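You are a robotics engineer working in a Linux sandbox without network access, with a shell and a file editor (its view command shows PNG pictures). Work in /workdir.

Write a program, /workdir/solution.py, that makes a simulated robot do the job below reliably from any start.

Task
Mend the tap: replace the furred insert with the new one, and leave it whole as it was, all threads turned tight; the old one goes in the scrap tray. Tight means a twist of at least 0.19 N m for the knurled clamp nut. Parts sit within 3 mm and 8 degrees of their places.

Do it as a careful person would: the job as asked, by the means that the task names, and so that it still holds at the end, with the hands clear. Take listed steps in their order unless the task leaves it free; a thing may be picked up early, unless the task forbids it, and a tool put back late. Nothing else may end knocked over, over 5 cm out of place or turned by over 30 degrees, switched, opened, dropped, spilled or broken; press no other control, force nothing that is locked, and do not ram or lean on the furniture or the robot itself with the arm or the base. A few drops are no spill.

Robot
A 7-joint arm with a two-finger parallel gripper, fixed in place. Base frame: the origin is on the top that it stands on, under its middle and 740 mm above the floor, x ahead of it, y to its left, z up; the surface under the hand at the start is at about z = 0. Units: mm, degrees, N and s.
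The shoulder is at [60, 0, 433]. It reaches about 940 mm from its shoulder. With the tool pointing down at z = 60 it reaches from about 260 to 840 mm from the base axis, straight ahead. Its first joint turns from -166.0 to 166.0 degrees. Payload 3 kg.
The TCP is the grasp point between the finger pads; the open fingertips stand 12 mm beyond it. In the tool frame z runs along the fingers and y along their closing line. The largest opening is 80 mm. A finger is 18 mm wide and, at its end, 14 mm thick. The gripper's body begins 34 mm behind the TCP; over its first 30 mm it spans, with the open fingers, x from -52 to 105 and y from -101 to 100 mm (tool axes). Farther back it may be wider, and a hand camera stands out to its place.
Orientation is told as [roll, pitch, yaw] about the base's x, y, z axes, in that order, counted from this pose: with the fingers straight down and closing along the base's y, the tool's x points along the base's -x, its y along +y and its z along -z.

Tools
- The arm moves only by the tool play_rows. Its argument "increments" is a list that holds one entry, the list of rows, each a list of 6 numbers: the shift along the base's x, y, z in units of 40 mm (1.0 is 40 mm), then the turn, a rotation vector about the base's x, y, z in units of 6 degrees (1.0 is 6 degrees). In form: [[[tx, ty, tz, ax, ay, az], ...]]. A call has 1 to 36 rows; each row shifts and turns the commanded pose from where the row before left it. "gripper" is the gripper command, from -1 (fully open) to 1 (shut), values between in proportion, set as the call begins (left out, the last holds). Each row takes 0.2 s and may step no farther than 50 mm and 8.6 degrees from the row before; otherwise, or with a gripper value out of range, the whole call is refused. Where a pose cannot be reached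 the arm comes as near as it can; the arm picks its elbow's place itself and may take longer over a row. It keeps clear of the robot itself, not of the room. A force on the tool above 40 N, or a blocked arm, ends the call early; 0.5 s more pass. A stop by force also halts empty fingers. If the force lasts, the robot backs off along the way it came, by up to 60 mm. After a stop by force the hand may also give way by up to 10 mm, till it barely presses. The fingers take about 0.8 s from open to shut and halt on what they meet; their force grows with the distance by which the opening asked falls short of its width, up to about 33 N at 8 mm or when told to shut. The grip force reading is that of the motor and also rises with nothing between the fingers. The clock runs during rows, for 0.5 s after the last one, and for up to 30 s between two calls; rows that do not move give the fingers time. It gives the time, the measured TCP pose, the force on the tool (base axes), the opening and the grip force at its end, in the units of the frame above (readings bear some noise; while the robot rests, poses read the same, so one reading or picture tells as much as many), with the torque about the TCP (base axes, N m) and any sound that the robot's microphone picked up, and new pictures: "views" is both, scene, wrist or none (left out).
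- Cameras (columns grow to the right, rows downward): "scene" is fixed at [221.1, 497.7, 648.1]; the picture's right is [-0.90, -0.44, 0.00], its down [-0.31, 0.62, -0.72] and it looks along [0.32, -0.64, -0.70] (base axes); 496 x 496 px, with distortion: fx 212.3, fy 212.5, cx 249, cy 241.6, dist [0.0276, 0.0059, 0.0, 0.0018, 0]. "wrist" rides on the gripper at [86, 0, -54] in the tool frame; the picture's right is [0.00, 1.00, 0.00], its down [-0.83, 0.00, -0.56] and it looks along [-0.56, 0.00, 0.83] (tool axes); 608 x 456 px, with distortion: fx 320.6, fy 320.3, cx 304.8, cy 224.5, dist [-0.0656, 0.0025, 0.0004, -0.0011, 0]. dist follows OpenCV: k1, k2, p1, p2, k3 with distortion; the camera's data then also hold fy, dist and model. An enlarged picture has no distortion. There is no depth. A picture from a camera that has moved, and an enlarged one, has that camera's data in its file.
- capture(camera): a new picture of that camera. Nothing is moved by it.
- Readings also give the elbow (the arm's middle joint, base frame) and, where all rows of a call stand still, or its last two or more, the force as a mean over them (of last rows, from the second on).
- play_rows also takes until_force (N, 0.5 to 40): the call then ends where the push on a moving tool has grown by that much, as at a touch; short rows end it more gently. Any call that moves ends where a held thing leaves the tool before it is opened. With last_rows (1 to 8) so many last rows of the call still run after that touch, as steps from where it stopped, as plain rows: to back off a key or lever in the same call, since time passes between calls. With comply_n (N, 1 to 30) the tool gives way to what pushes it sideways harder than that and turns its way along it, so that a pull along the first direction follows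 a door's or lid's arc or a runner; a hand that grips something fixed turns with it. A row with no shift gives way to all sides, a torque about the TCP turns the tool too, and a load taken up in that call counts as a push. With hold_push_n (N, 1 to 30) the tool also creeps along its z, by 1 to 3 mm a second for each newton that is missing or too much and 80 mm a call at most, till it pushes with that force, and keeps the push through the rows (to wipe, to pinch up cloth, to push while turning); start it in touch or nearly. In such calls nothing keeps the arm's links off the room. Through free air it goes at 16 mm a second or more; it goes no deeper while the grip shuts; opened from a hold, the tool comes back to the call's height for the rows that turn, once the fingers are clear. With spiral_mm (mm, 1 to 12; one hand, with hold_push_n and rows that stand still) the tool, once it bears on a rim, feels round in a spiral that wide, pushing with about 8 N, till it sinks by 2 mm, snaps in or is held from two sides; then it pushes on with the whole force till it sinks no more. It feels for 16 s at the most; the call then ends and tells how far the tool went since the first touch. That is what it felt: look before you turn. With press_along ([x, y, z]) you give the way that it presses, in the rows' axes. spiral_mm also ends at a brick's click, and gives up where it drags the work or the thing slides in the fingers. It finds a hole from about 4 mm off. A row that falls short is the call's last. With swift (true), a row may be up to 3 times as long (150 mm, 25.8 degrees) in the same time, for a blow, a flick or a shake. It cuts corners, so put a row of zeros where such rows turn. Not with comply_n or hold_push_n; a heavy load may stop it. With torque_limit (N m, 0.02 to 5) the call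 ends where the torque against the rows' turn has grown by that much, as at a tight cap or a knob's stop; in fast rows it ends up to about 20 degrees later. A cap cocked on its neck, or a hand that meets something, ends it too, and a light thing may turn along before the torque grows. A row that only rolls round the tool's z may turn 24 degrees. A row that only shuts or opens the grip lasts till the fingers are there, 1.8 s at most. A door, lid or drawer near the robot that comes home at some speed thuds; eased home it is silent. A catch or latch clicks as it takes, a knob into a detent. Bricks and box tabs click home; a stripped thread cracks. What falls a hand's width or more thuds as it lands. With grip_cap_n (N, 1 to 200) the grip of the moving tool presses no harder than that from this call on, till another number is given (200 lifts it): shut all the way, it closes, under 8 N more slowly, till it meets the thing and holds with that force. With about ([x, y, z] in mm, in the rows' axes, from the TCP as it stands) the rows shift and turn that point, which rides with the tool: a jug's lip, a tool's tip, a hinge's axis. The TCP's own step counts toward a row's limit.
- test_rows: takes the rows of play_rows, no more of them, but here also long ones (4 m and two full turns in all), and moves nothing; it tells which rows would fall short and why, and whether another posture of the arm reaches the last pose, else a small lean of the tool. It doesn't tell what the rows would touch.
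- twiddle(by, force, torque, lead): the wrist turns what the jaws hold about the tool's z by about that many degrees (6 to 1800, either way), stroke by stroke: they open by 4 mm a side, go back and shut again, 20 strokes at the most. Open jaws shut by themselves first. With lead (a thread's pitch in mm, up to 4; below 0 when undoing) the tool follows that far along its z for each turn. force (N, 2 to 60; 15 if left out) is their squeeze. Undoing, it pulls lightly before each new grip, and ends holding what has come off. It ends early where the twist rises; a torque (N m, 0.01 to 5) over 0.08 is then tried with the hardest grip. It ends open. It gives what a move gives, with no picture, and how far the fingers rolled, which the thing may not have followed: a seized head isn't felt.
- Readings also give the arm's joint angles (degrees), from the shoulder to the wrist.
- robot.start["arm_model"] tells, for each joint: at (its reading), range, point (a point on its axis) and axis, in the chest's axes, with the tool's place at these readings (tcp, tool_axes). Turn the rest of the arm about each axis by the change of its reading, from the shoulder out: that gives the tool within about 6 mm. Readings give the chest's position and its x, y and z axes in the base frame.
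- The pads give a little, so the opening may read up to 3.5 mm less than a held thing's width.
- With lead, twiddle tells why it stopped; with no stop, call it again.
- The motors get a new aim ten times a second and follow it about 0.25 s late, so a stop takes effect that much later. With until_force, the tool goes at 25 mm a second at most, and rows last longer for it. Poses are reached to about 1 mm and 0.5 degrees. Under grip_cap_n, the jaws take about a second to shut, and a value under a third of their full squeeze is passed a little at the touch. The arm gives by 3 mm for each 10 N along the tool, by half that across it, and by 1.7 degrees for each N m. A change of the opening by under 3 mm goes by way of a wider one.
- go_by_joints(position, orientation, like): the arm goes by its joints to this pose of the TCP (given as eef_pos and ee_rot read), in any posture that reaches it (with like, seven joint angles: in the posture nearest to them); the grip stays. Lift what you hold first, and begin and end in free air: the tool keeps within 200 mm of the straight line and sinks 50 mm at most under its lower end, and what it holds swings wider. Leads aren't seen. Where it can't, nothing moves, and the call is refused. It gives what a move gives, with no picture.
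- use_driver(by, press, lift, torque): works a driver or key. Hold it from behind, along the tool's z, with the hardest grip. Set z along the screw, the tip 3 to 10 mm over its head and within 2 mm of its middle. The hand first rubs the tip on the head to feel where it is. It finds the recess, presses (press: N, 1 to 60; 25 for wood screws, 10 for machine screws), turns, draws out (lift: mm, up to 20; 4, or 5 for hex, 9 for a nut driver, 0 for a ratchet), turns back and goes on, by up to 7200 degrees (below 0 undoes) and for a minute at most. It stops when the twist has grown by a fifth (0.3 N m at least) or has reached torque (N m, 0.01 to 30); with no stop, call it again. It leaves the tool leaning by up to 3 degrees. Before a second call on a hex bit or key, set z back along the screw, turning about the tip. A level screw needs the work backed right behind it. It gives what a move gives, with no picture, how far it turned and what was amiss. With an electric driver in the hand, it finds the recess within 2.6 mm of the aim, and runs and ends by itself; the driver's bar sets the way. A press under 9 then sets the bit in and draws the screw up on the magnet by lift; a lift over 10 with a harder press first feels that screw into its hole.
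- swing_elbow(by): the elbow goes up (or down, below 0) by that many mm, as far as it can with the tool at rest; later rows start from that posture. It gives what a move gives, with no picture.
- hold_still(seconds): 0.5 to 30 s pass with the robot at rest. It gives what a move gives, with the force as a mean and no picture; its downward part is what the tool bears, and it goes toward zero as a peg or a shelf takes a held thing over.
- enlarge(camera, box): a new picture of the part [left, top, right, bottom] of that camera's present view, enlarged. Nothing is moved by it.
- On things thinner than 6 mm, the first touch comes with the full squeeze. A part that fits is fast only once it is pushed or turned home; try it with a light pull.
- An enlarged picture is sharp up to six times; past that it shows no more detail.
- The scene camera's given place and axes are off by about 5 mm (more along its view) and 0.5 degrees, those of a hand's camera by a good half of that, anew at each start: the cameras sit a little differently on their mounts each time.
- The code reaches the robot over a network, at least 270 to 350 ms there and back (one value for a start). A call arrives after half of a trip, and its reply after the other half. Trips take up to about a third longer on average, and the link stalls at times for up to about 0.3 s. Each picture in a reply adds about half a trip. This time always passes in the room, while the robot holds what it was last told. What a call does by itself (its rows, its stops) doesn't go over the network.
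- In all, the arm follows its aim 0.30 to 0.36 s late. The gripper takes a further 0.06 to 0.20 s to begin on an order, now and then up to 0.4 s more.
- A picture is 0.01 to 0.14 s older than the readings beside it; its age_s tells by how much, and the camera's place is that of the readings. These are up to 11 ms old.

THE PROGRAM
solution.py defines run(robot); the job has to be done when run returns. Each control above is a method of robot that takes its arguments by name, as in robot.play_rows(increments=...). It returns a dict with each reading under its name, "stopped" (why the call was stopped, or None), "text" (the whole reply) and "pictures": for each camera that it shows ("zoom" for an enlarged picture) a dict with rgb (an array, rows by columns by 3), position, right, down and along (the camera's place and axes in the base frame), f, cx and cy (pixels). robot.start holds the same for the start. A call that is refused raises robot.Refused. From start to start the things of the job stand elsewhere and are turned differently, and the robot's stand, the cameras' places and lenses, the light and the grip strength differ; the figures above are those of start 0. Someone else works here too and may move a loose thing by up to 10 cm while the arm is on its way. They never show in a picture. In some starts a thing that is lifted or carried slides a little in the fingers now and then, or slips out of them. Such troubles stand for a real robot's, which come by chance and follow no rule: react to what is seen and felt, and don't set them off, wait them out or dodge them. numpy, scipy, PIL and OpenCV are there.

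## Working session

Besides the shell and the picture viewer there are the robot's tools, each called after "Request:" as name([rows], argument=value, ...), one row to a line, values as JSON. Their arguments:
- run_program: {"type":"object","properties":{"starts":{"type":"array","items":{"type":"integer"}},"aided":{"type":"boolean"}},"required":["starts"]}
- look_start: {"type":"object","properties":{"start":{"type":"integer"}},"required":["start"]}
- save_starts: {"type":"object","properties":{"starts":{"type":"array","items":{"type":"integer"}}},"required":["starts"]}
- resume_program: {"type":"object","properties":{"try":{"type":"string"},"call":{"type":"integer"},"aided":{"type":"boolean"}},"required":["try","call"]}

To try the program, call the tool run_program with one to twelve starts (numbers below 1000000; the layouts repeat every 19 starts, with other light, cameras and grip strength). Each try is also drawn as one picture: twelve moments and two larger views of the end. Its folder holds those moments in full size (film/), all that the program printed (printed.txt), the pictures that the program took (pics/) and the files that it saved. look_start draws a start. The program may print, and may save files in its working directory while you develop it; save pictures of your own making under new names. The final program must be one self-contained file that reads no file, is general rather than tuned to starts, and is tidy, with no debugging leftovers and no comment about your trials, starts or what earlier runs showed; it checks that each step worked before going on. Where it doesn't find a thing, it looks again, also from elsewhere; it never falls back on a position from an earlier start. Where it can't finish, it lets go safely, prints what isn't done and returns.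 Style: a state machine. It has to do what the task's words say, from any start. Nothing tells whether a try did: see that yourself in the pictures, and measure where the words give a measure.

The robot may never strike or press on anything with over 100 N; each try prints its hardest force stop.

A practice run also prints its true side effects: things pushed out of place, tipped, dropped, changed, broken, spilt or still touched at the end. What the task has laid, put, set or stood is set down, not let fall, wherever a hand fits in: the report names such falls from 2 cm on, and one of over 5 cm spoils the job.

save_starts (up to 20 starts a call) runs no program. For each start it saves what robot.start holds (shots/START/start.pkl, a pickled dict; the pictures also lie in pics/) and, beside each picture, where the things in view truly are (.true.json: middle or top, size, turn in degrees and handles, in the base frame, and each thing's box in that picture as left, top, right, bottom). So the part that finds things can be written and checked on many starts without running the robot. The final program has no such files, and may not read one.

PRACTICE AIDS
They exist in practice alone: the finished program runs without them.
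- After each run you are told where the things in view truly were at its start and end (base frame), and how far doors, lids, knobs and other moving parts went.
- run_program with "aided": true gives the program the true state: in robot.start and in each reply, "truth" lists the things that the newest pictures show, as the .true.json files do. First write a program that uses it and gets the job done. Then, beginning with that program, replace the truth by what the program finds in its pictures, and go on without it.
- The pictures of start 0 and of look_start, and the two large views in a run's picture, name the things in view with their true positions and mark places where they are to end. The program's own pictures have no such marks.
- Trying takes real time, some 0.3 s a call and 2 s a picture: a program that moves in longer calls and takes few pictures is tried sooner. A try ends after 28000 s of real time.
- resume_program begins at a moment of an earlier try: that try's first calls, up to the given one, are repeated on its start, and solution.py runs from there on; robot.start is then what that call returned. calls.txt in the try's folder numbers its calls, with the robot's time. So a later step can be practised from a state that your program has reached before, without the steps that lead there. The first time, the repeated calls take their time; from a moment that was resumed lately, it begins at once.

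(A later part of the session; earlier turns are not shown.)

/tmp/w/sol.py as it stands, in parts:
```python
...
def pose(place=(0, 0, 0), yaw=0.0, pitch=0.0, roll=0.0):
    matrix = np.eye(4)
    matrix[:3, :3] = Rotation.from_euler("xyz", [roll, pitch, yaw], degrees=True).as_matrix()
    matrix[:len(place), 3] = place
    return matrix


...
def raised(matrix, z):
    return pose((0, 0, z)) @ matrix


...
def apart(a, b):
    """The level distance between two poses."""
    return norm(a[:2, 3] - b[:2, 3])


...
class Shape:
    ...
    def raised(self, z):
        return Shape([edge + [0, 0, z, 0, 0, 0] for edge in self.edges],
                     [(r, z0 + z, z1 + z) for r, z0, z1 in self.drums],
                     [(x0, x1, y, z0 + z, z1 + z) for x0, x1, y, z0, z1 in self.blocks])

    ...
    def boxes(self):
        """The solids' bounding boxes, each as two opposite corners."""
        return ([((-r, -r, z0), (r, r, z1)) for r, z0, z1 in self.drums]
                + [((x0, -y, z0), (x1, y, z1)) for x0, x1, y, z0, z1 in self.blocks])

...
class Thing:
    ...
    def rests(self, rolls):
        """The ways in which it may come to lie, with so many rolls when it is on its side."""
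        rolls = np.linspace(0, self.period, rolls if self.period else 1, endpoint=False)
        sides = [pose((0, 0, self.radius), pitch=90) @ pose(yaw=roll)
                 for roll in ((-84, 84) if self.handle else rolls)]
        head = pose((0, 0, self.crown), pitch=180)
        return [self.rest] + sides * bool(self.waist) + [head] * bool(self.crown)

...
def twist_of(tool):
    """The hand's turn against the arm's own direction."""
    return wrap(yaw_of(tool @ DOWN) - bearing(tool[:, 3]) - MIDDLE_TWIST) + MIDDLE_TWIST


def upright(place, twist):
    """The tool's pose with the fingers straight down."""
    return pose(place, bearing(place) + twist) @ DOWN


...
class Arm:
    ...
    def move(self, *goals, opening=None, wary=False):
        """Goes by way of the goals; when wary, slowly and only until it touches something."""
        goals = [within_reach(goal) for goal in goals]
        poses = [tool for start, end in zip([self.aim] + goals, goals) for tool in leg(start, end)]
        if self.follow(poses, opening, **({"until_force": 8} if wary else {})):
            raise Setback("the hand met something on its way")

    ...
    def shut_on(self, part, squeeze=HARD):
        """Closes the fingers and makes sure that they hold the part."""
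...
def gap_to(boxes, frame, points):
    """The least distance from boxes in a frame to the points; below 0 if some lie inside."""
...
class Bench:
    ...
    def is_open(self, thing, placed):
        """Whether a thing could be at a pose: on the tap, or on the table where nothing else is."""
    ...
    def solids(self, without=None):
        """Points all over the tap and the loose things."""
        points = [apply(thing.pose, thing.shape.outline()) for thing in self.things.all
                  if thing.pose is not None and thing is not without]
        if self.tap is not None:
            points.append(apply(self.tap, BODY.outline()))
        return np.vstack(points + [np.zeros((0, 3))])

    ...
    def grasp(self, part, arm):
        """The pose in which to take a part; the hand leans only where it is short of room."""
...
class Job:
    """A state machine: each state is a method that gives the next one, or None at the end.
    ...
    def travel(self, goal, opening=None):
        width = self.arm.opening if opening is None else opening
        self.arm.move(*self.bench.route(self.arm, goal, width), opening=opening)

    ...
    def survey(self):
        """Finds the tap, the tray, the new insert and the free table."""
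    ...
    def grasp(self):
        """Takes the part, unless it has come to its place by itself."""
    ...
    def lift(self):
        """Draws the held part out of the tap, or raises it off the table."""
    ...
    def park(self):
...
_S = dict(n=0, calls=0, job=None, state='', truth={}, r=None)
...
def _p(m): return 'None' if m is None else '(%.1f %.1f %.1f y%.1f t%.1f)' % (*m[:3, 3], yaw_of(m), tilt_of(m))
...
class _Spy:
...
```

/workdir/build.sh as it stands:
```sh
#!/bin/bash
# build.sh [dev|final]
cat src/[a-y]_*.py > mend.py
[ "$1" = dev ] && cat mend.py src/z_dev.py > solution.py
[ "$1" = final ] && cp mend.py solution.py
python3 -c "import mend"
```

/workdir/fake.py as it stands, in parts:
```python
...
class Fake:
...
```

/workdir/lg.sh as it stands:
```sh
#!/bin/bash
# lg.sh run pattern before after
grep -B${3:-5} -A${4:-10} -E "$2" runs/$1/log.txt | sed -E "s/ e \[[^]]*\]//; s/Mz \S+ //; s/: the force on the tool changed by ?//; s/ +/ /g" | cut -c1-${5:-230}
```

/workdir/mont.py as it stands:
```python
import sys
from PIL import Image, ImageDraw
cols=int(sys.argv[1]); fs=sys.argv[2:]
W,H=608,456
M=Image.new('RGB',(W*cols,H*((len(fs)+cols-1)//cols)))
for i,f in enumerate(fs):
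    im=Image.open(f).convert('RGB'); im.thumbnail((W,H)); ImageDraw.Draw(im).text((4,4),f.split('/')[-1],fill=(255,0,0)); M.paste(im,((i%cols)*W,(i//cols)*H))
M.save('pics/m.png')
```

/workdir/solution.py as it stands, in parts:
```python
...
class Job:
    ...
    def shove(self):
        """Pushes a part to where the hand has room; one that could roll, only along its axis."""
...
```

```bash
cd /workdir; ./build.sh dev; mkdir -p /tmp/w; cp solution.py /tmp/w/sol.py; cp fake.py /tmp/w/; cd /tmp/w; cat > smoke.py <<'E'
import sys, time, copy, numpy as np, traceback
import sol as M, fake
for run in sys.argv[1:]:
    r = fake.Fake(run); job = M._S['job'] = M.Job(M._Spy(r)); t=time.time(); job.survey(); print(run, 'survey', round(time.time()-t), M._p(job.bench.tap))
    r.width = lambda: job.part.width
    th = job.things
    # normal parking
    for part in th.stack:
        job.steps[0] = (part, job.park); t=time.time()
        try:
            tool = job.bench.grasp(part, job.arm); job.travel(tool, 80); job.arm.shut_on(part); job.lift(); job.park(); job.arm.move(M.raised(job.arm.aim, 65))
            print('  ', part.name, M._p(part.pose), 'way %.0f' % M.apart(part.pose, job.bench.tap), 'r %.0f' % np.hypot(*part.pose[:2,3]), 'cpu %.1f' % (time.time()-t))
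        except Exception as e: traceback.print_exc()
    rng = np.random.default_rng(0)
    for part in [th.lever, th.shroud, th.nut, th.cartridge, th.new, th.ring]:
        keep = part.pose.copy(); job.steps[0] = (part, job.fit)
        for trial in range(4):
            for _ in range(200):
                rest = part.rests(4)[1 + rng.integers(len(part.rests(4)) - 1)]
                part.pose = M.pose(job.bench.tap[:2,3] + rng.uniform(-170,170,2), rng.uniform(0,360)) @ rest
                if M.gap_to(part.shape.boxes(), part.pose, job.bench.solids(part)) > 0 and job.bench.is_open(part, part.pose): break
            t=time.time(); out=[]
            job.arm.part=None; job.tries=0
            try:
                try:
                    s = job.grasp(); out.append(s.__name__)
                    for _ in range(3):
                        if s.__name__ in ('lift','carry','regrasp','tip_over'):
                            s = s(); out.append(s.__name__)
                except M.HemmedIn as e:
                    out.append('HEMMED'); s = job.shove(); out.append(s.__name__)
            except M.Setback as e: out.append('SETBACK ' + str(e))
            except Exception: traceback.print_exc()
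            print('   ', part.name, M._p(part.pose), out, 'cpu %.1f' % (time.time()-t))
            job.arm.part=None; job.arm.move(M.raised(job.arm.aim, 300-job.arm.aim[2,3])); job.arm.move(M.upright(job.arm.aim[:3,3], M.twist_of(job.arm.aim)))
            M._S['calls']=0
        part.pose = keep
E
timeout 550 python3 smoke.py 035_start2 035_start13 2>&1 | tail -90
```

```text
Traceback (most recent call last):
  File "/tmp/w/smoke.py", line 26, in <module>
    s = job.grasp(); out.append(s.__name__)
  File "/tmp/w/sol.py", line 1651, in g
    try: return f(self)
                ~^^^^^^
  File "/tmp/w/sol.py", line 1357, in grasp
    arm.ease(raised(tool, 27))
    ~~~~~~~~^^^^^^^^^^^^^^^^^^
  File "/tmp/w/sol.py", line 816, in ease
    self.follow(leg(self.aim, goal, 5, 3) + [goal], opening)
    ~~~~~~~~~~~^^^^^^^^^^^^^^^^^^^^^^^^^^^^^^^^^^^^^^^^^^^^^
  File "/tmp/w/sol.py", line 785, in follow
    reply = self.robot.play_rows(increments=rows_through([self.aim] + batch), **options)
  File "/tmp/w/sol.py", line 1642, in play_rows
    r = s._note(s.robot.play_rows(**k)); _S['r'] = r
                ~~~~~~~~~~~~~~~~~^^^^^
  File "/tmp/w/fake.py", line 17, in play_rows
    rows = np.array(increments[0]); assert len(rows) <= 36 and np.linalg.norm(rows[:, :3], axis=1).max() <= 1.25
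                                           ^^^^^^^^^^^^^^^^^^^^^^^^^^^^^^^^^^^^^^^^^^^^^^^^^^^^^^^^^^^^^^^^^^^^^
AssertionError
035_start2 survey 16 (569.8 -78.1 0.0 y179.9 t0.0)
   lever (708.5 -72.2 2.5 y-36.4 t7.0) way 139 r 712 cpu 1.2
   heat stop ring (544.8 76.9 0.0 y144.0 t0.0) way 157 r 550 cpu 1.8
   shroud (649.8 61.9 0.0 y156.0 t0.0) way 161 r 653 cpu 0.8
   clamp nut (574.8 166.9 0.0 y-162.0 t0.0) way 245 r 598 cpu 0.9
   cartridge (484.8 121.9 0.0 y-164.0 t0.0) way 217 r 500 cpu 1.1
    lever (361.6 35.0 18.7 y102.1 t90.0) ['tip_over', 'search'] cpu 0.2
    lever (638.8 -138.7 18.7 y-134.5 t90.0) ['tip_over', 'search'] cpu 0.2
    lever (632.6 -182.5 18.7 y108.7 t90.0) ['tip_over', 'search'] cpu 0.1
    lever (609.3 -180.6 18.7 y-57.3 t90.0) ['tip_over', 'HEMMED', 'search'] cpu 1.1
    shroud (698.2 80.3 36.2 y-123.0 t102.0) ['lift', 'carry', 'regrasp', 'look'] cpu 1.2
    shroud (698.2 80.3 36.2 y-120.3 t102.0) ['lift', 'carry', 'regrasp', 'look'] cpu 1.0
    shroud (698.2 80.3 36.2 y-116.2 t102.0) ['lift', 'carry', 'regrasp', 'look'] cpu 1.2
    shroud (698.2 80.3 36.2 y-126.9 t102.0) ['lift', 'carry', 'regrasp', 'look'] cpu 1.2
    clamp nut (669.7 193.0 31.9 y-124.7 t102.0) ['lift', 'carry', 'regrasp', 'look'] cpu 1.3
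    clamp nut (563.4 206.3 21.2 y-5.6 t90.0) ['lift', 'carry', 'regrasp', 'look'] cpu 1.1
    clamp nut (541.0 34.0 55.5 y-176.4 t180.0) ['HEMMED', 'SETBACK the hand has no room to push the clamp nut'] cpu 1.5
    clamp nut (586.0 187.7 21.1 y-48.0 t90.0) ['lift', 'carry', 'regrasp', 'look'] cpu 0.6
    cartridge (484.4 26.0 0.0 y-64.5 t0.0) ['lift', 'carry', 'regrasp', 'look'] cpu 0.5
    cartridge (484.4 26.0 0.0 y-19.6 t0.0) ['lift', 'carry', 'regrasp', 'look'] cpu 0.5
    cartridge (513.9 143.1 16.0 y-54.0 t90.0) ['lift', 'carry', 'regrasp', 'look'] cpu 0.8
    cartridge (484.4 26.0 0.0 y-87.7 t0.0) ['lift', 'carry', 'regrasp', 'look'] cpu 0.8
    new insert (382.8 22.8 0.0 y-68.4 t0.0) ['lift', 'carry', 'regrasp', 'look'] cpu 1.3
    new insert (572.3 20.4 17.5 y33.4 t90.0) ['HEMMED', 'SETBACK the hand has no room to push the new insert'] cpu 0.2
    new insert (382.8 22.8 0.0 y-27.0 t0.0) ['lift', 'carry', 'regrasp', 'look'] cpu 1.6
    new insert (361.4 90.2 18.6 y-162.3 t102.0) ['lift', 'carry', 'regrasp', 'look'] cpu 2.7
    heat stop ring (411.9 48.5 0.0 y-142.4 t0.0) ['lift', 'carry', 'regrasp', 'look'] cpu 2.8
    heat stop ring (604.7 -25.4 16.5 y-31.1 t90.0) ['HEMMED', 'SETBACK the hand has no room to push the heat stop ring'] cpu 0.2
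    heat stop ring (383.5 0.5 13.5 y174.4 t90.0) ['lift', 'carry', 'regrasp', 'look'] cpu 1.1
    heat stop ring (510.4 89.9 16.5 y-78.8 t90.0) ['HEMMED', 'SETBACK the hand has no room to push the heat stop ring'] cpu 0.3
035_start13 survey 16 (178.2 619.9 0.0 y-89.9 t0.0)
   lever (33.9 686.3 2.5 y-117.8 t7.0) way 159 r 687 cpu 1.1
   heat stop ring (33.2 534.9 0.0 y-117.1 t0.0) way 168 r 536 cpu 1.4
   shroud (-71.8 594.9 0.0 y-77.5 t0.0) way 251 r 599 cpu 0.8
   clamp nut (-41.8 504.9 0.0 y-78.6 t0.0) way 248 r 507 cpu 0.9
   cartridge (-71.8 729.9 0.0 y-19.8 t0.0) way 273 r 733 cpu 1.0
    lever (60.1 459.6 18.7 y95.9 t90.0) ['tip_over', 'search'] cpu 0.2
    lever (248.7 822.6 18.7 y-51.6 t90.0) ['tip_over', 'HEMMED', 'search'] cpu 1.0
    lever (193.0 767.8 18.7 y23.7 t90.0) ['tip_over', 'HEMMED', 'SETBACK the hand has no room to push the lever'] cpu 1.0
    lever (-30.0 733.0 18.7 y102.1 t90.0) ['tip_over', 'search'] cpu 0.2
    shroud (-140.7 543.1 36.2 y94.4 t102.0) ['lift', 'carry', 'regrasp', 'look'] cpu 1.0
    shroud (-68.1 606.7 0.0 y-107.5 t0.0) ['lift', 'carry', 'regrasp', 'look'] cpu 0.4
    shroud (107.5 781.3 28.0 y-23.7 t90.0) ['HEMMED', 'search'] cpu 0.3
    shroud (-140.7 543.1 36.2 y95.0 t102.0) ['lift', 'carry', 'regrasp', 'look'] cpu 0.9
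    clamp nut (-49.8 482.8 0.0 y41.7 t0.0) ['lift', 'carry', 'regrasp', 'look'] cpu 0.9
    clamp nut (-63.9 488.6 31.9 y-85.1 t102.0) ['lift', 'carry', 'regrasp', 'look'] cpu 0.7
    clamp nut (-63.9 488.6 31.9 y-51.9 t102.0) ['lift', 'carry', 'regrasp', 'look'] cpu 0.5
    clamp nut (-63.9 488.6 32.0 y-74.4 t102.0) ['lift', 'carry', 'regrasp', 'look'] cpu 1.0
    cartridge (-65.6 427.5 0.0 y38.4 t0.0) ['lift', 'carry', 'regrasp', 'look'] cpu 1.1
    cartridge (-65.6 427.5 0.0 y15.2 t0.0) ['lift', 'carry', 'regrasp', 'look'] cpu 2.0
    cartridge (-65.6 427.5 0.0 y61.1 t0.0) ['lift', 'carry', 'regrasp', 'look'] cpu 0.9
    cartridge (295.8 684.6 18.0 y173.7 t90.0) ['HEMMED', 'search'] cpu 0.2
    new insert (124.7 417.4 18.3 y-75.8 t102.0) ['lift', 'carry', 'regrasp', 'look'] cpu 3.6
    new insert (158.7 766.4 17.5 y104.6 t90.0) [] cpu 0.1
    new insert (72.6 403.4 0.0 y57.4 t0.0) ['lift', 'carry', 'regrasp', 'look'] cpu 2.1
    new insert (72.6 403.4 0.0 y98.8 t0.0) ['lift', 'carry', 'regrasp', 'look'] cpu 1.9
    heat stop ring (2.7 395.9 13.5 y56.5 t90.0) ['lift', 'carry', 'regrasp', 'look'] cpu 1.5
    heat stop ring (2.7 395.9 13.5 y69.1 t90.0) ['lift', 'carry', 'regrasp', 'look'] cpu 1.3
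    heat stop ring (2.7 395.9 13.6 y83.1 t90.0) ['lift', 'carry', 'regrasp', 'look'] cpu 1.4
    heat stop ring (31.6 433.5 13.5 y-66.4 t90.0) ['lift', 'carry', 'regrasp', 'look'] cpu 1.5
```

Request:
run_program(starts=[106,125,80,81,82,83,84,85,86,88,89,90])

```text
start 106: the program ran to its end; ended at 651 s after 301 calls; force stops 0; side effects: none; picture: runs/038_start106/film.png
truly, at the start (base frame, mm): new insert middle [312.0, 557.0, 14.0], turned 147.0 degrees; tap shroud middle [143.0, 465.0, 121.0], turned 45.0 degrees; tap lever middle [169.0, 491.0, 176.0], turned 45.0 degrees; scrap tray top [341.0, 706.0, 4.0], turned 45.0 degrees
truly, at the end (base frame, mm): tap shroud middle [142.0, 466.0, 121.0], turned 56.0 degrees; heat stop ring middle [142.0, 465.0, 161.0], turned 45.0 degrees; tap lever middle [168.0, 492.0, 175.0], turned 45.0 degrees; furred insert middle [341.0, 706.0, 18.0], turned 60.0 degrees; scrap tray top [341.0, 706.0, 4.0], turned 45.0 degrees; leaflet middle [105.0, 719.0, 133.0], turned 45.0 degrees
Setback: a pose was out of reach
end 651.2 calls 301 left 0

start 125: the program ran to its end; ended at 660 s after 306 calls; force stops 0; side effects: none; picture: runs/038_start125/film.png
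truly, at the start (base frame, mm): new insert middle [312.0, 557.0, 14.0], turned 147.0 degrees; tap shroud middle [143.0, 465.0, 121.0], turned 45.0 degrees; tap lever middle [169.0, 491.0, 176.0], turned 45.0 degrees; scrap tray top [341.0, 706.0, 4.0], turned 45.0 degrees
truly, at the end (base frame, mm): tap shroud middle [143.0, 465.0, 121.0], turned 44.0 degrees; heat stop ring middle [142.0, 465.0, 161.0], turned 43.0 degrees; tap lever middle [168.0, 492.0, 175.0], turned 46.0 degrees; furred insert middle [340.0, 708.0, 18.0], turned 60.0 degrees; scrap tray top [341.0, 706.0, 4.0], turned 45.0 degrees; leaflet middle [105.0, 719.0, 133.0], turned 45.0 degrees
end 659.8 calls 306 left 0

start 80: the program ran to its end; ended at 685 s after 315 calls; force stops 0; side effects: none; picture: runs/038_start80/film.png
truly, at the start (base frame, mm): new insert middle [332.0, -108.0, 14.0], turned -124.0 degrees; tap shroud middle [419.0, -458.0, 121.0], turned 135.0 degrees; heat stop ring middle [419.0, -458.0, 160.0], turned 135.0 degrees; tap lever middle [393.0, -432.0, 176.0], turned 135.0 degrees; scrap tray top [419.0, -254.0, 4.0], turned 82.0 degrees
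truly, at the end (base frame, mm): tap shroud middle [419.0, -458.0, 121.0], turned 135.0 degrees; tap lever middle [393.0, -432.0, 176.0], turned 134.0 degrees; furred insert middle [418.0, -255.0, 18.0], turned 90.0 degrees; scrap tray top [419.0, -254.0, 4.0], turned 82.0 degrees; scrap tray middle [419.0, -254.0, 13.0], turned 82.0 degrees
end 685.1 calls 315 left 0

start 81: the program ran to its end; ended at 707 s after 316 calls; force stops 0; side effects: none; picture: runs/038_start81/film.png
truly, at the start (base frame, mm): new insert middle [71.0, 600.0, 14.0], turned 70.0 degrees; tap shroud middle [143.0, 536.0, 121.0], turned 45.0 degrees; tap lever middle [169.0, 562.0, 176.0], turned 45.0 degrees; scrap tray top [341.0, 776.0, 4.0], turned 45.0 degrees
truly, at the end (base frame, mm): tap shroud middle [142.0, 536.0, 121.0], turned 45.0 degrees; heat stop ring middle [143.0, 535.0, 161.0], turned 45.0 degrees; tap lever middle [169.0, 562.0, 175.0], turned 45.0 degrees; furred insert middle [353.0, 774.0, 18.0], turned 30.0 degrees; scrap tray top [341.0, 777.0, 4.0], turned 45.0 degrees; leaflet middle [180.0, 902.0, 133.0], turned 51.0 degrees
end 707.0 calls 316 left 0

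start 82: the program ran to its end; ended at 643 s after 288 calls; force stops 0; side effects: none; picture: runs/038_start82/film.png
truly, at the start (base frame, mm): new insert middle [431.0, -175.0, 14.0], turned 51.0 degrees; tap shroud middle [454.0, -423.0, 121.0], turned 135.0 degrees; tap lever middle [428.0, -397.0, 176.0], turned 135.0 degrees; scrap tray top [214.0, -225.0, 4.0], turned 135.0 degrees; scrap tray middle [214.0, -225.0, 13.0], turned 135.0 degrees
truly, at the end (base frame, mm): tap shroud middle [454.0, -423.0, 121.0], turned 135.0 degrees; heat stop ring middle [455.0, -423.0, 161.0], turned 135.0 degrees; tap lever middle [428.0, -397.0, 175.0], turned 135.0 degrees; furred insert middle [213.0, -224.0, 18.0], turned 150.0 degrees; scrap tray top [214.0, -225.0, 4.0], turned 135.0 degrees; leaflet middle [85.0, -428.0, 133.0], turned 154.0 degrees
end 642.4 calls 288 left 0

start 83: the program ran to its end; ended at 684 s after 308 calls; force stops 0; side effects: none; picture: runs/038_start83/film.png
truly, at the start (base frame, mm): new insert middle [343.0, 496.0, 14.0], turned -122.0 degrees; tap shroud middle [423.0, 383.0, 121.0], turned -135.0 degrees; heat stop ring middle [423.0, 383.0, 160.0], turned -135.0 degrees; tap lever middle [397.0, 357.0, 176.0], turned -135.0 degrees; scrap tray top [225.0, 143.0, 4.0], turned -135.0 degrees; leaflet middle [454.0, -43.0, 133.0], turned -140.0 degrees; scrap tray middle [225.0, 143.0, 13.0], turned -135.0 degrees
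truly, at the end (base frame, mm): tap shroud middle [423.0, 383.0, 121.0], turned -134.0 degrees; tap lever middle [397.0, 359.0, 176.0], turned -136.0 degrees; furred insert middle [236.0, 143.0, 18.0], turned -45.0 degrees; scrap tray top [225.0, 143.0, 4.0], turned -135.0 degrees
end 684.2 calls 308 left 0

start 84: the program ran to its end; ended at 653 s after 307 calls; force stops 0; side effects: none; picture: runs/038_start84/film.png
truly, at the start (base frame, mm): new insert middle [244.0, 434.0, 14.0], turned 134.0 degrees; tap shroud middle [278.0, 620.0, 121.0], turned -90.0 degrees; tap lever middle [278.0, 583.0, 176.0], turned -90.0 degrees; scrap tray top [308.0, 310.0, 4.0], turned -90.0 degrees; leaflet middle [546.0, 257.0, 133.0], turned -110.0 degrees; scrap tray middle [308.0, 310.0, 13.0], turned -90.0 degrees
truly, at the end (base frame, mm): tap shroud middle [278.0, 620.0, 121.0], turned -90.0 degrees; heat stop ring middle [278.0, 619.0, 160.0], turned 147.0 degrees; tap lever middle [277.0, 583.0, 176.0], turned -90.0 degrees; furred insert middle [308.0, 310.0, 18.0], turned -45.0 degrees; scrap tray top [308.0, 310.0, 4.0], turned -90.0 degrees
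Setback: the fingers did not close on the heat stop ring
end 652.8 calls 307 left 0

start 85: the program ran to its end; ended at 637 s after 296 calls; force stops 0; side effects: none; picture: runs/038_start85/film.png
truly, at the start (base frame, mm): new insert middle [581.0, 458.0, 14.0], turned 153.0 degrees; tap shroud middle [284.0, 395.0, 121.0], turned 45.0 degrees; heat stop ring middle [284.0, 394.0, 160.0], turned 45.0 degrees; tap lever middle [310.0, 421.0, 176.0], turned 45.0 degrees; scrap tray top [482.0, 635.0, 4.0], turned 45.0 degrees; leaflet middle [194.0, 684.0, 133.0], turned 59.0 degrees
truly, at the end (base frame, mm): tap shroud middle [284.0, 395.0, 121.0], turned 46.0 degrees; heat stop ring middle [284.0, 396.0, 161.0], turned 46.0 degrees; tap lever middle [310.0, 421.0, 175.0], turned 45.0 degrees; furred insert middle [487.0, 641.0, 18.0], turned 44.0 degrees; scrap tray top [482.0, 635.0, 4.0], turned 45.0 degrees; leaflet middle [194.0, 684.0, 133.0], turned 59.0 degrees
end 636.8 calls 296 left 0

start 86: the program ran to its end; ended at 1013 s after 470 calls; force stops 0; side effects: none; picture: runs/038_start86/film.png
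truly, at the start (base frame, mm): new insert middle [512.0, 261.0, 14.0], turned -48.0 degrees; tap shroud middle [635.0, 171.0, 121.0], turned -135.0 degrees; tap lever middle [609.0, 145.0, 176.0], turned -135.0 degrees; scrap tray top [437.0, -69.0, 4.0], turned -135.0 degrees; scrap tray middle [437.0, -69.0, 13.0], turned -135.0 degrees; leaflet middle [662.0, -193.0, 133.0], turned -121.0 degrees
truly, at the end (base frame, mm): tap shroud middle [635.0, 171.0, 121.0], turned 98.0 degrees; heat stop ring middle [635.0, 171.0, 161.0], turned -133.0 degrees; tap lever middle [610.0, 144.0, 175.0], turned -133.0 degrees; furred insert middle [437.0, -69.0, 18.0], turned 150.0 degrees; scrap tray top [437.0, -69.0, 4.0], turned -135.0 degrees; leaflet middle [662.0, -193.0, 133.0], turned -121.0 degrees
Setback: the lever slipped from the fingers
Setback: the shroud slipped from the fingers
Setback: the fingers did not close on the clamp nut
Setback: the shroud slipped from the fingers
end 1013.2 calls 470 left 0

start 88: the program ran to its end; ended at 651 s after 302 calls; force stops 0; side effects: none; picture: runs/038_start88/film.png
truly, at the start (base frame, mm): new insert middle [353.0, -294.0, 14.0], turned 79.0 degrees; tap shroud middle [419.0, -458.0, 121.0], turned 135.0 degrees; tap lever middle [393.0, -432.0, 176.0], turned 135.0 degrees; scrap tray top [178.0, -260.0, 4.0], turned 135.0 degrees
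truly, at the end (base frame, mm): tap shroud middle [419.0, -458.0, 121.0], turned 136.0 degrees; tap lever middle [393.0, -433.0, 175.0], turned 136.0 degrees; furred insert middle [178.0, -259.0, 18.0], turned 45.0 degrees; scrap tray top [178.0, -260.0, 4.0], turned 135.0 degrees
end 650.9 calls 302 left 0

start 89: the program ran to its end; ended at 685 s after 306 calls; force stops 0; side effects: none; picture: runs/038_start89/film.png
truly, at the start (base frame, mm): new insert middle [103.0, 402.0, 14.0], turned 95.0 degrees; tap shroud middle [178.0, 620.0, 121.0], turned -90.0 degrees; tap lever middle [178.0, 583.0, 176.0], turned -90.0 degrees; scrap tray top [208.0, 310.0, 4.0], turned -90.0 degrees; leaflet middle [433.0, 353.0, 133.0], turned -92.0 degrees; scrap tray middle [208.0, 310.0, 13.0], turned -90.0 degrees
truly, at the end (base frame, mm): tap shroud middle [178.0, 620.0, 121.0], turned -90.0 degrees; heat stop ring middle [178.0, 619.0, 161.0], turned -88.0 degrees; tap lever middle [177.0, 583.0, 175.0], turned -90.0 degrees; furred insert middle [205.0, 311.0, 18.0], turned 165.0 degrees; scrap tray top [208.0, 310.0, 4.0], turned -90.0 degrees; leaflet middle [433.0, 353.0, 133.0], turned -92.0 degrees
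end 684.5 calls 306 left 0

start 90: the program ran to its end; ended at 840 s after 401 calls; force stops 0; side effects: none; picture: runs/038_start90/film.png
truly, at the start (base frame, mm): new insert middle [587.0, 35.0, 14.0], turned 165.0 degrees; tap shroud middle [480.0, 178.0, 121.0], turned 0.0 degrees; tap lever middle [517.0, 178.0, 176.0], turned 0.0 degrees; scrap tray top [790.0, 208.0, 4.0], turned 0.0 degrees
truly, at the end (base frame, mm): new insert middle [587.0, 35.0, 14.0], turned 165.0 degrees; tap cartridge middle [480.0, 178.0, 146.0], turned 0.0 degrees; tap shroud middle [479.0, 178.0, 121.0], turned 0.0 degrees; heat stop ring middle [480.0, 178.0, 160.0], turned 1.0 degrees; tap lever middle [615.0, 166.0, 15.0], turned 161.0 degrees; scrap tray top [790.0, 208.0, 4.0], turned 0.0 degrees
Setback: the lever slipped from the fingers
Setback: the lever was not found
Setback: the lever was not found
Setback: the lever was not found
Not done: take off the lever; take off the heat stop ring; take off the shroud; take off the clamp nut; take off the cartridge; scrap the furred insert; fit the new insert; fit the cartridge; fit the clamp nut; fit the shroud; fit the heat stop ring; fit the lever
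end 839.6 calls 401 left 12
```

```bash
cd /workdir; ./lg.sh 038_start90 '!! Slipped' 12 22; grep -E "identify" runs/038_start90/log.txt | cut -c1-260; ls runs/038_start90 | head -80 | tr '\n' ' '
```

```text
30 pic 012_look_leverz
 locate lever guess (479.9 178.2 164.5 y0.0 t3.0) -> (479.2 178.0 164.5 y0.1 t3.0) [0.91, 0.37, 0.91] 
== grasp lever tries 0
 grasp pose (479.2 178.0 179.0 y0.1 t0.0) twist -23 room -5
32 n4 {'gripper': -0.58} t 65.6 p [479.2, 178.2, 221.1] r [0.0, 0.0, 0.0] F [-0.1, -0.6, 0.1] w 63.2 f 0.2 j 7 8 16 146 -5 26 26 
33 n5 t 67.6 p [479.3, 178.1, 206.3] r [0.0, 0.0, 0.0] F [0.2, 0.2, -0.1] w 63.2 f 0.1 j 7 10 15 146 -6 24 28 
34 n8 {'until_f': 10} t 70.3 p [479.1, 178.2, 178.8] r [0.0, 0.0, 0.0] F [1.0, -0.1, -0.6] w 63.2 f 0.0 j 8 15 13 146 -10 20 30 
35 n1 {'grip_ca': 200, 'gripper': 1.0} t 72.5 p [479.0, 177.9, 178.8] r [0.0, 0.0, 0.0] F [-0.6, -0.2, 0.6] w 37.4 f 43.8 j 8 15 13 146 -10 20 30 
== lift lever tries 0
36 n7 {'until_f': 15} t 74.9 p [479.0, 177.3, 206.0] r [0.0, 0.1, 0.0] F [0.5, 0.5, -1.1] w 37.4 f 44.6 j 7 10 15 146 -6 24 27 
== park lever tries 0
38 n16 t 79.6 p [460.5, 109.6, 218.1] r [-0.2, 1.9, 17.5] F [-0.7, 0.2, -1.5] w 0.0 f 34.2 j 1 4 14 152 -3 26 -0 STOP stopped in row 8: the held thing left the tool; th ['heard: thud']
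!! Slipped the lever slipped from the fingers
== after_slip lever tries 1
39 n3 t 81.2 p [460.5, 110.8, 217.9] r [-0.2, 1.9, 17.4] F [-0.1, 0.0, 0.5] w 0.0 f 34.5 j 1 4 14 152 -2 26 0 
40 n1 {'gripper': -0.58} t 83.0 p [460.5, 110.8, 217.9] r [-0.2, 1.9, 17.4] F [-0.3, -0.7, -0.7] w 63.9 f 0.1 j 1 4 14 152 -2 26 0 
41 n12 {'until_f': 15} t 86.3 p [460.5, 110.3, 268.5] r [-0.2, 1.9, 17.4] F [0.0, 0.0, -0.3] w 63.9 f 0.2 j 1 -5 15 152 2 35 -3 
== search lever tries 1
42 n5 {'gripper': -1.0} t 88.5 p [480.8, 179.7, 290.4] r [-0.2, -0.1, 24.8] F [0.0, 0.4, -0.2] w 79.8 f 0.1 j 5 -2 18 145 1 37 -2 
43 n7 t 91.0 p [480.5, 179.1, 290.5] r [0.1, -0.2, -67.7] F [0.8, 0.0, 0.0] w 79.8 f 0.0 j 3 -2 20 145 1 37 90 
44 pic 013_search_leverz
45 n7 t 94.0 p [480.5, 179.5, 290.2] r [0.3, 0.0, 23.0] F [0.7, 0.5, 0.2] w 79.8 f 0.1 j 6 -2 17 145 2 37 -1 
46 pic 014_search_leverz
47 n7 t 97.1 p [480.6, 179.1, 290.3] r [0.1, -0.3, 112.9] F [0.0, -0.3, -0.1] w 79.8 f 0.2 j 9 -2 14 145 1 38 -91 
48 pic 015_search_leverz
49 n7 t 100.2 p [480.7, 179.6, 290.2] r [-0.1, -0.2, -157.1] F [-0.9, -0.1, 0.5] w 79.8 f 0.0 j 11 -2 12 145 1 38 -180 
50 pic 016_search_leverz
 identify lever guess (479.9 178.2 164.5 y0.0 t0.0) -> None [0.21, 0.16, 0.14, 0.14, 0.14, 0.14] 
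51 n6 t 106.5 p [459.7, 110.7, 350.0] r [-0.2, 0.2, -165.1] F [-0.2, -0.7, 0.2] w 79.8 f 0.1 j 8 -17 7 150 3 47 -182 
52 n3 t 108.1 p [459.8, 110.9, 349.9] r [-0.1, 0.1, -165.0] F [0.4, 0.1, 0.0] w 79.8 f 0.1 j 8 -16 7 150 3 47 -182 
53 pic 017_search_lever
54 n7 t 111.1 p [459.6, 110.6, 350.3] r [0.0, -0.2, 104.7] F [-0.6, 0.0, 0.3] w 79.8 f 0.0 j -5 -17 20 149 8 47 -96 
55 pic 018_search_lever
56 n7 t 114.3 p [459.8, 110.8, 350.6] r [0.0, -0.3, 14.8] F [-0.1, 0.5, 0.2] w 79.8 f 0.0 j -18 -20 34 149 15 48 -11 
57 pic 019_search_lever
    identify lever guess (479.9 178.2 164.5 y0.0 t0.0) -> None [0.21, 0.16, 0.14, 0.14, 0.14, 0.14] 
    identify lever guess (469.4 125.6 2.5 y0.0 t7.0) -> None [0.32, 0.32, 0.28, 0.25, 0.24, 0.22] 
    identify lever guess (512.5 129.2 2.5 y0.0 t7.0) -> None [0.35, 0.33, 0.29, 0.25, 0.23, 0.21] 
    identify lever guess (652.3 155.5 2.5 y0.0 t7.0) -> None [0.37, 0.36, 0.33, 0.29, 0.26, 0.22] 
    identify lever guess (747.3 257.0 2.5 y0.0 t7.0) -> None [0.38, 0.36, 0.35, 0.34, 0.31, 0.29] 
    identify lever guess (472.1 228.6 2.5 y0.0 t7.0) -> None [0.37, 0.37, 0.28, 0.25, 0.24, 0.21] 
    identify lever guess (423.3 234.6 2.5 y0.0 t7.0) -> None [0.45, 0.37, 0.36, 0.34, 0.33, 0.25] 
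    identify lever guess (412.3 134.4 2.5 y0.0 t7.0) -> None [0.41, 0.36, 0.34, 0.28, 0.25, 0.24] 
    identify lever guess (387.9 118.8 2.5 y0.0 t7.0) -> None [0.33, 0.31, 0.29, 0.26, 0.25, 0.25] 
    identify lever guess (479.9 178.2 164.5 y0.0 t0.0) -> None [0.18, 0.16, 0.14, 0.14, 0.14, 0.14] 
    identify lever guess (469.7 125.3 2.5 y0.0 t7.0) -> None [0.34, 0.3, 0.3, 0.27, 0.25, 0.25] 
    identify lever guess (445.2 108.3 2.5 y0.0 t7.0) -> None [0.37, 0.32, 0.31, 0.25, 0.25, 0.22] 
    identify lever guess (747.7 257.0 2.5 y0.0 t7.0) -> None [0.4, 0.39, 0.36, 0.34, 0.33, 0.3] 
    identify lever guess (652.7 155.3 2.5 y0.0 t7.0) -> None [0.36, 0.35, 0.33, 0.29, 0.23, 0.21] 
    identify lever guess (475.9 228.6 2.5 y0.0 t7.0) -> None [0.38, 0.37, 0.27, 0.25, 0.25, 0.23] 
    identify lever guess (423.4 234.5 2.5 y0.0 t7.0) -> None [0.42, 0.4, 0.36, 0.32, 0.28, 0.25] 
    identify lever guess (425.0 124.7 2.5 y0.0 t7.0) -> None [0.37, 0.27, 0.27, 0.27, 0.25, 0.23] 
    identify lever guess (496.3 123.1 2.5 y0.0 t7.0) -> None [0.29, 0.29, 0.29, 0.27, 0.26, 0.25] 
    identify lever guess (479.9 178.2 164.5 y0.0 t0.0) -> None [0.19, 0.16, 0.14, 0.14, 0.14, 0.14] 
    identify lever guess (462.8 108.4 2.5 y0.0 t7.0) -> None [0.35, 0.3, 0.3, 0.25, 0.23, 0.22] 
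    identify lever guess (424.6 129.7 2.5 y0.0 t7.0) -> None [0.34, 0.33, 0.31, 0.26, 0.25, 0.2] 
    identify lever guess (747.8 256.9 2.5 y0.0 t7.0) -> None [0.38, 0.35, 0.34, 0.31, 0.29, 0.28] 
    identify lever guess (652.7 155.3 2.5 y0.0 t7.0) -> None [0.35, 0.33, 0.33, 0.28, 0.26, 0.22] 
    identify lever guess (476.2 228.7 2.5 y0.0 t7.0) -> None [0.45, 0.38, 0.31, 0.28, 0.25, 0.21] 
    identify lever guess (508.5 232.1 2.5 y0.0 t7.0) -> None [0.38, 0.36, 0.35, 0.32, 0.29, 0.26] 
    identify lever guess (394.8 212.9 2.5 y0.0 t7.0) -> None [0.38, 0.34, 0.29, 0.28, 0.24, 0.23] 
    identify lever guess (418.8 101.3 2.5 y0.0 t7.0) -> None [0.35, 0.32, 0.31, 0.24, 0.23, 0.23] 
000_survey_lever.json 000_survey_lever.png 001_survey_lever.json 001_survey_lever.png 002_survey_lever.json 002_survey_lever.png 003_survey_lever.json 003_survey_lever.png 004_survey_lever.json 004_survey_lever.png 005_survey_lever.json 005_survey_lever.png 006_survey_lever.json 006_survey_lever.png 007_survey_lever.json 007_survey_lever.png 008_survey_lever.json 008_survey_lever.png 009_survey_lever.json 009_survey_lever.png 010_survey_lever.json 010_survey_lever.png 011_survey_lever.json 011_survey_lever.png 012_look_leverz.json 012_look_leverz.png 013_search_leverz.json 013_search_leverz.png 014_search_leverz.json 014_search_leverz.png 015_search_leverz.json 015_search_leverz.png 016_search_leverz.json 016_search_leverz.png 017_search_lever.json 017_search_lever.png 018_search_lever.json 018_search_lever.png 019_search_lever.json 019_search_lever.png 020_search_lever.json 020_search_lever.png 021_search_leverz.json 021_search_leverz.png 022_search_leverz.json 022_search_leverz.png 023_search_leverz.json 023_search_leverz.png 024_search_leverz.json 024_search_leverz.png 025_search_leverz.json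 025_search_leverz.png 026_search_leverz.json 026_search_leverz.png 027_search_leverz.json 027_search_leverz.png 028_search_leverz.json 028_search_leverz.png 029_search_lever.json 029_search_lever.png 030_search_lever.json 030_search_lever.png 031_search_lever.json 031_search_lever.png 032_search_lever.json 032_search_lever.png 033_search_leverz.json 033_search_leverz.png 034_search_leverz.json 034_search_leverz.png 035_search_leverz.json 035_search_leverz.png 036_search_leverz.json 036_search_leverz.png 037_search_leverz.json 037_search_leverz.png 038_search_leverz.json 038_search_leverz.png 039_search_leverz.json 039_search_leverz.png 
```

```bash
cd /workdir; ./lg.sh 038_start84 '!! ' 14 16; echo ------; ./lg.sh 038_start86 'did not close' 16 16; echo -----; ./lg.sh 038_start106 '!! ' 6 10
```

```text
 locate shroud guess (277.8 620.1 88.0 y-90.1 t0.0) -> (277.9 619.7 88.0 y-90.1 t0.0) [0.76, 0.12, 0.74] 
243 pic 040_check_shroudz
== look heat stop ring tries 0
 grasp pose (132.1 654.8 13.5 y113.6 t0.0) twist 30 room 26
245 n13 {'gripper': -1.0} t 534.9 p [132.8, 654.8, 78.1] r [0.1, -0.1, 113.7] F [0.0, 0.0, -0.2] w 79.1 f 0.0 j 88 51 -5 97 7 32 -34 
246 pic 041_look_ringz
 locate heat stop ring guess (132.1 654.8 0.0 y-96.4 t0.0) -> (132.9 654.9 0.0 y-96.4 t0.0) [0.91, 0.91] 
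== grasp heat stop ring tries 0
 grasp pose (132.9 654.9 13.5 y113.6 t0.0) twist 30 room 25
248 n4 {'gripper': -0.44} t 538.2 p [133.7, 654.4, 55.8] r [0.1, -0.1, 113.7] F [0.1, 0.0, -1.1] w 57.8 f 0.0 j 88 54 -4 95 7 31 -35 
249 n5 t 540.2 p [133.2, 654.2, 39.9] r [0.1, -0.1, 113.7] F [0.8, 0.6, 0.3] w 57.8 f 0.0 j 88 56 -4 94 7 30 -34 
250 n8 {'until_f': 10} t 542.8 p [133.4, 654.7, 13.3] r [0.1, -0.1, 113.6] F [0.7, -0.3, 0.6] w 57.8 f 0.2 j 87 60 -4 91 7 29 -34 
251 n1 {'grip_ca': 200, 'gripper': 1.0} t 544.6 p [133.3, 654.6, 13.1] r [0.1, -0.1, 113.7] F [1.0, -0.2, -0.2] w 0.2 f 25.0 j 87 60 -4 91 7 29 -34 
252 n1 {'gripper': -0.44} t 546.4 p [133.3, 654.6, 13.1] r [0.1, -0.1, 113.7] F [0.3, 0.2, 0.0] w 57.3 f 0.0 j 87 60 -4 91 7 29 -34 
!! Setback the fingers did not close on the heat stop ring
== back_off heat stop ring tries 1
253 n11 {'until_f': 15} t 549.6 p [133.2, 654.4, 62.9] r [0.1, -0.1, 113.7] F [-0.5, 0.1, -0.8] w 57.3 f 0.0 j 88 53 -5 96 8 31 -35 
== look heat stop ring tries 1
 grasp pose (132.9 654.9 13.5 y113.6 t0.0) twist 30 room 25
255 n4 {'gripper': -1.0} t 551.8 p [133.1, 654.0, 78.3] r [0.1, -0.1, 113.7] F [0.4, 0.0, 0.5] w 80.0 f 0.0 j 88 51 -5 97 7 32 -35 
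256 pic 042_look_ringz
 locate heat stop ring guess (132.9 654.9 0.0 y-96.4 t0.0) -> None [0.0, 0.0, 0.0] 
== search heat stop ring tries 1
257 n11 t 555.7 p [132.7, 654.5, 349.2] r [0.1, -0.1, 113.7] F [0.4, 0.0, 0.5] w 80.0 f 0.1 j 91 24 -8 99 4 58 -33 
258 n8 t 558.3 p [132.4, 654.6, 349.1] r [0.2, -0.2, -6.5] F [0.2, 0.0, 0.3] w 80.0 f 0.0 j 107 26 -26 99 13 59 82 
259 pic 043_search_ring
260 n7 t 561.3 p [133.0, 654.9, 349.3] r [0.1, -0.1, 83.6] F [0.1, 0.4, 0.1] w 80.0 f 0.0 j 94 24 -12 98 6 58 -4 
261 pic 044_search_ring
262 n7 t 564.2 p [133.0, 654.9, 349.2] r [0.1, 0.2, 173.6] F [-0.3, -0.2, -0.3] w 80.0 f 0.1 j 83 24 1 98 -1 58 -90 
263 pic 045_search_ring
264 n7 t 567.2 p [133.2, 654.3, 349.3] r [0.2, 0.1, -96.3] F [0.4, 0.3, -0.9] w 80.0 f 0.2 j 71 24 14 99 -7 58 -176 
------
257 n3 t 558.7 p [634.8, 170.9, 222.6] r [-0.1, -0.3, 74.9] F [0.5, -0.5, 0.5] w 48.1 f 0.1 j 14 26 3 117 -2 37 -57 
258 pic 053_check_cartridgez
 locate cartridge guess (634.9 170.7 110.0 y-134.8 t0.0) -> (634.8 170.1 110.0 y-134.8 t0.0) [0.87, 0.44, 0.87] 
== look clamp nut tries 0
 grasp pose (670.5 312.4 56.5 y125.7 t0.0) twist 99 room 24
260 n13 {'gripper': -1.0} t 563.9 p [669.9, 310.4, 119.5] r [0.2, 0.1, 125.5] F [-0.7, -0.1, 0.1] w 79.9 f 0.0 j 17 50 12 92 -14 40 -90 
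261 pic 054_look_nutz
 locate clamp nut guess (670.5 312.4 0.0 y-54.3 t0.0) -> (671.3 312.1 0.0 y-54.3 t0.0) [0.96, 0.13, 0.96] 
== grasp clamp nut tries 0
 grasp pose (671.3 312.1 56.5 y125.7 t0.0) twist 99 room 24
263 n4 {'gripper': -0.84} t 567.4 p [671.3, 310.7, 96.1] r [0.2, 0.1, 125.5] F [-0.2, -0.8, -0.2] w 73.8 f 0.1 j 17 53 11 90 -15 38 -90 
264 n5 t 569.5 p [670.8, 311.6, 82.1] r [0.2, 0.1, 125.5] F [-0.2, -0.1, -0.7] w 73.8 f 0.1 j 17 55 11 89 -15 37 -90 
265 n3 t 571.1 p [671.9, 311.8, 83.1] r [0.2, 0.1, 125.5] F [0.6, 0.2, 0.1] w 73.8 f 0.1 j 17 55 11 89 -15 38 -90 
266 n8 {'until_f': 10} t 573.7 p [671.4, 312.9, 56.6] r [0.2, 0.1, 125.5] F [-1.2, -0.6, -0.2] w 73.8 f 0.0 j 18 59 10 87 -16 36 -90 
267 n1 {'grip_ca': 200, 'gripper': 1.0} t 575.7 p [671.6, 312.1, 56.5] r [0.2, -0.1, 125.6] F [0.8, 0.6, -0.2] w 0.0 f 21.5 j 18 59 11 87 -15 36 -90 
268 n1 {'gripper': -0.84} t 577.5 p [671.6, 312.1, 56.5] r [0.2, -0.1, 125.6] F [0.1, 0.1, -0.6] w 73.9 f 0.0 j 18 59 11 87 -15 36 -90 
!! Setback the fingers did not close on the clamp nut
== back_off clamp nut tries 1
269 n11 {'until_f': 15} t 580.6 p [672.0, 312.6, 105.5] r [0.2, -0.1, 125.5] F [0.0, -0.2, -0.4] w 73.9 f 0.1 j 18 52 11 90 -13 39 -91 
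== look clamp nut tries 1
 grasp pose (671.3 312.1 56.5 y125.7 t0.0) twist 99 room 24
271 n4 {'gripper': -1.0} t 583.0 p [670.6, 312.1, 121.0] r [0.2, -0.1, 125.5] F [0.2, 0.0, -0.4] w 79.8 f 0.0 j 17 50 11 92 -13 40 -91 
272 pic 055_look_nutz
 locate clamp nut guess (671.3 312.1 0.0 y-54.3 t0.0) -> None [0.11, 0.04, 0.01] 
== search clamp nut tries 1
273 n10 t 586.8 p [671.9, 310.5, 351.0] r [0.0, -0.1, 125.6] F [0.2, -0.2, 0.3] w 79.8 f 0.1 j 14 29 16 91 -9 61 -94 
274 n6 t 589.0 p [670.7, 311.3, 349.5] r [0.0, 0.1, -152.6] F [0.3, 0.1, 0.6] w 79.8 f 0.1 j 3 32 30 91 -17 62 -171 
275 pic 056_search_nut
276 n7 t 592.0 p [671.1, 312.4, 349.4] r [-0.1, -0.3, 116.8] F [-0.3, 1.0, -0.1] w 79.8 f 0.0 j 16 29 14 91 -7 61 -86 
277 pic 057_search_nut
278 n7 t 595.0 p [671.1, 312.0, 349.0] r [-0.2, -0.2, 27.0] F [-0.1, 0.0, 0.5] w 79.8 f 0.2 j 27 28 0 91 -0 60 0 
279 pic 058_search_nut
280 n7 t 597.9 p [671.4, 311.9, 349.9] r [0.0, -0.2, -63.0] F [0.7, -0.4, -0.3] w 79.8 f 0.0 j 38 29 -13 91 7 61 86 
-----
253 n8 {'until_f': 10} t 550.9 p [368.5, 292.1, 63.2] r [0.0, -0.1, 90.8] F [0.2, -0.6, 0.7] w 80.1 f 0.0 j 151 -64 -124 136 -95 49 10 
254 n1 {'grip_ca': 200, 'gripper': 1.0} t 553.1 p [368.5, 292.3, 63.2] r [-0.1, -0.1, 90.8] F [-0.3, -0.8, 0.2] w 54.4 f 28.2 j 151 -64 -124 136 -95 49 10 
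== lift shroud tries 0
255 n6 {'until_f': 15} t 555.3 p [368.2, 292.2, 88.7] r [-0.1, -0.1, 90.8] F [-0.3, -0.5, -1.0] w 54.4 f 28.0 j 148 -62 -120 139 -92 50 9 
== fit shroud tries 0
256 n17 t 559.4 p [182.6, 433.9, 262.1] r [-0.4, -0.4, 129.5] F [-0.6, 0.4, -0.6] w 54.4 f 28.3 j 164 -51 -91 142 -64 59 -12 ['out of reach, approached as far as the arm can: row 15 (row 15: joint 1 at its end (1 is at the shoulde
!! OutOfReach a pose was out of reach
== back_off shroud tries 1
== lift shroud tries 1
257 n6 {'until_f': 15} t 561.6 p [180.7, 434.0, 287.9] r [0.0, -0.1, 129.5] F [0.3, -0.3, -0.7] w 54.4 f 28.2 j 162 -51 -87 141 -61 62 -13 
258 n7 t 564.1 p [140.5, 464.3, 391.8] r [0.5, 0.2, 125.3] F [0.5, 1.1, -0.3] w 54.4 f 28.3 j 160 -40 -73 133 -42 68 -14 
259 go_by_joints [160.4, -40.2, -72.8, 133.3, -41.5, 67.7, -13.9] -> [78.0, -10.0, 1.9, 136.4, 0.4, 53.7, -45.4] t 567.6 
== fit shroud tries 1
260 n9 t 570.5 p [143.2, 464.5, 259.8] r [-0.3, -0.2, 135.5] F [-0.5, -0.5, -0.7] w 54.4 f 28.1 j 77 4 3 143 -0 33 -55 
261 pic 046_fit_shroudz
 locate_held shroud guess (142.8 465.4 196.6 y44.7 t0.2) -> (142.6 464.9 196.4 y44.7 t0.2) [0.84, 0.86] 
262 n5 t 573.2 p [143.2, 464.6, 249.6] r [-0.3, -0.2, 135.5] F [0.9, -0.2, -1.2] w 54.4 f 28.1 j 77 5 3 143 -1 31 -55 
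```

View /workdir/runs/038_start90/film.png

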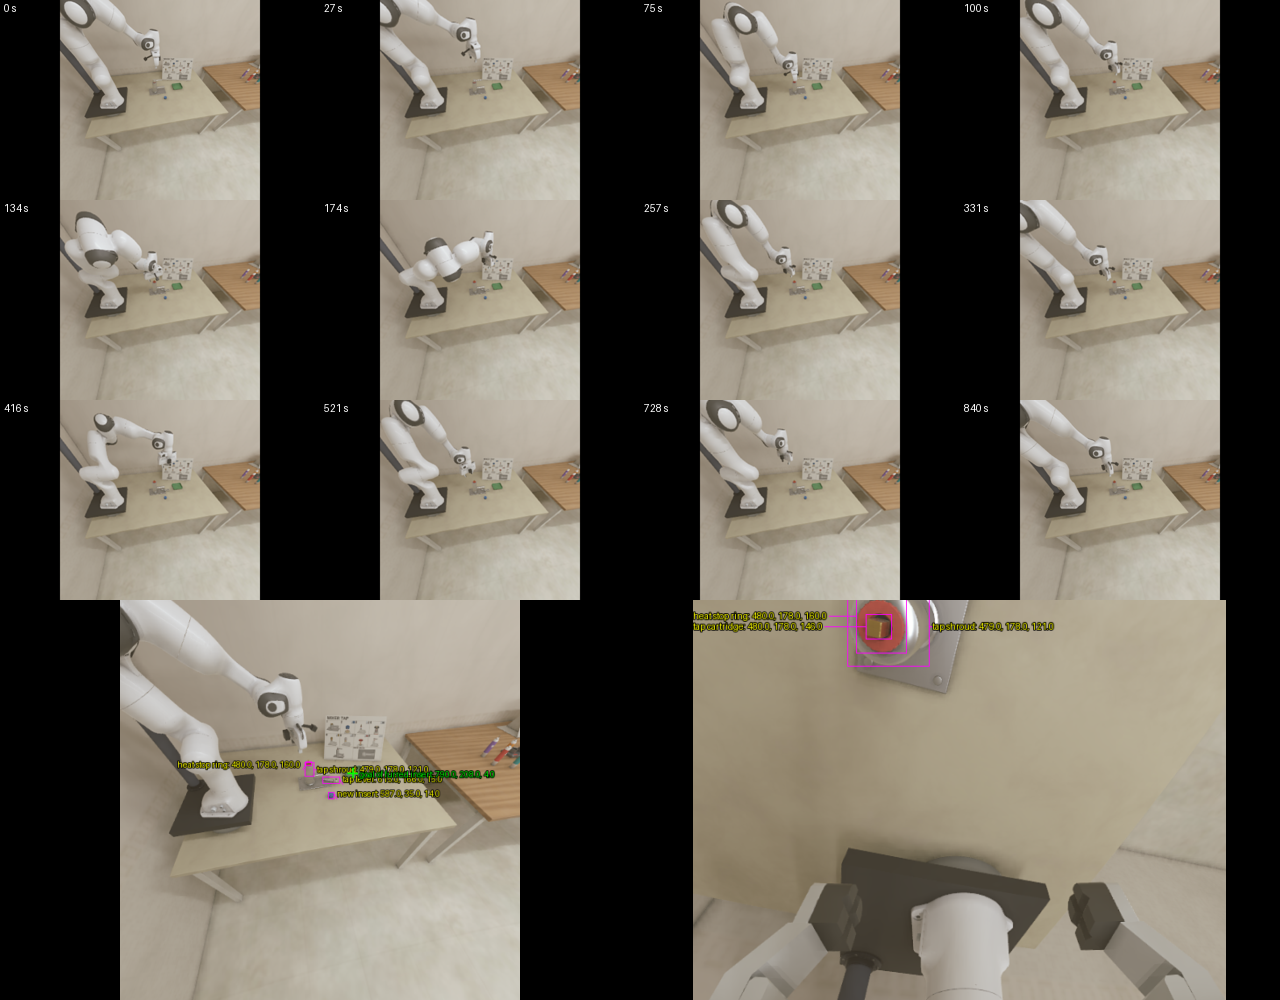

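```bash
cd /workdir; python3 mont.py 4 runs/038_start90/0{29,30,31,32,33,34,35,36}_*.png; ls pics | head
```

```text
leaf.png
leaf2.png
m.png
m1.png
m2.png
m_scene0.png
m_scene1.png
m_wrist0.png
m_wrist1.png
```

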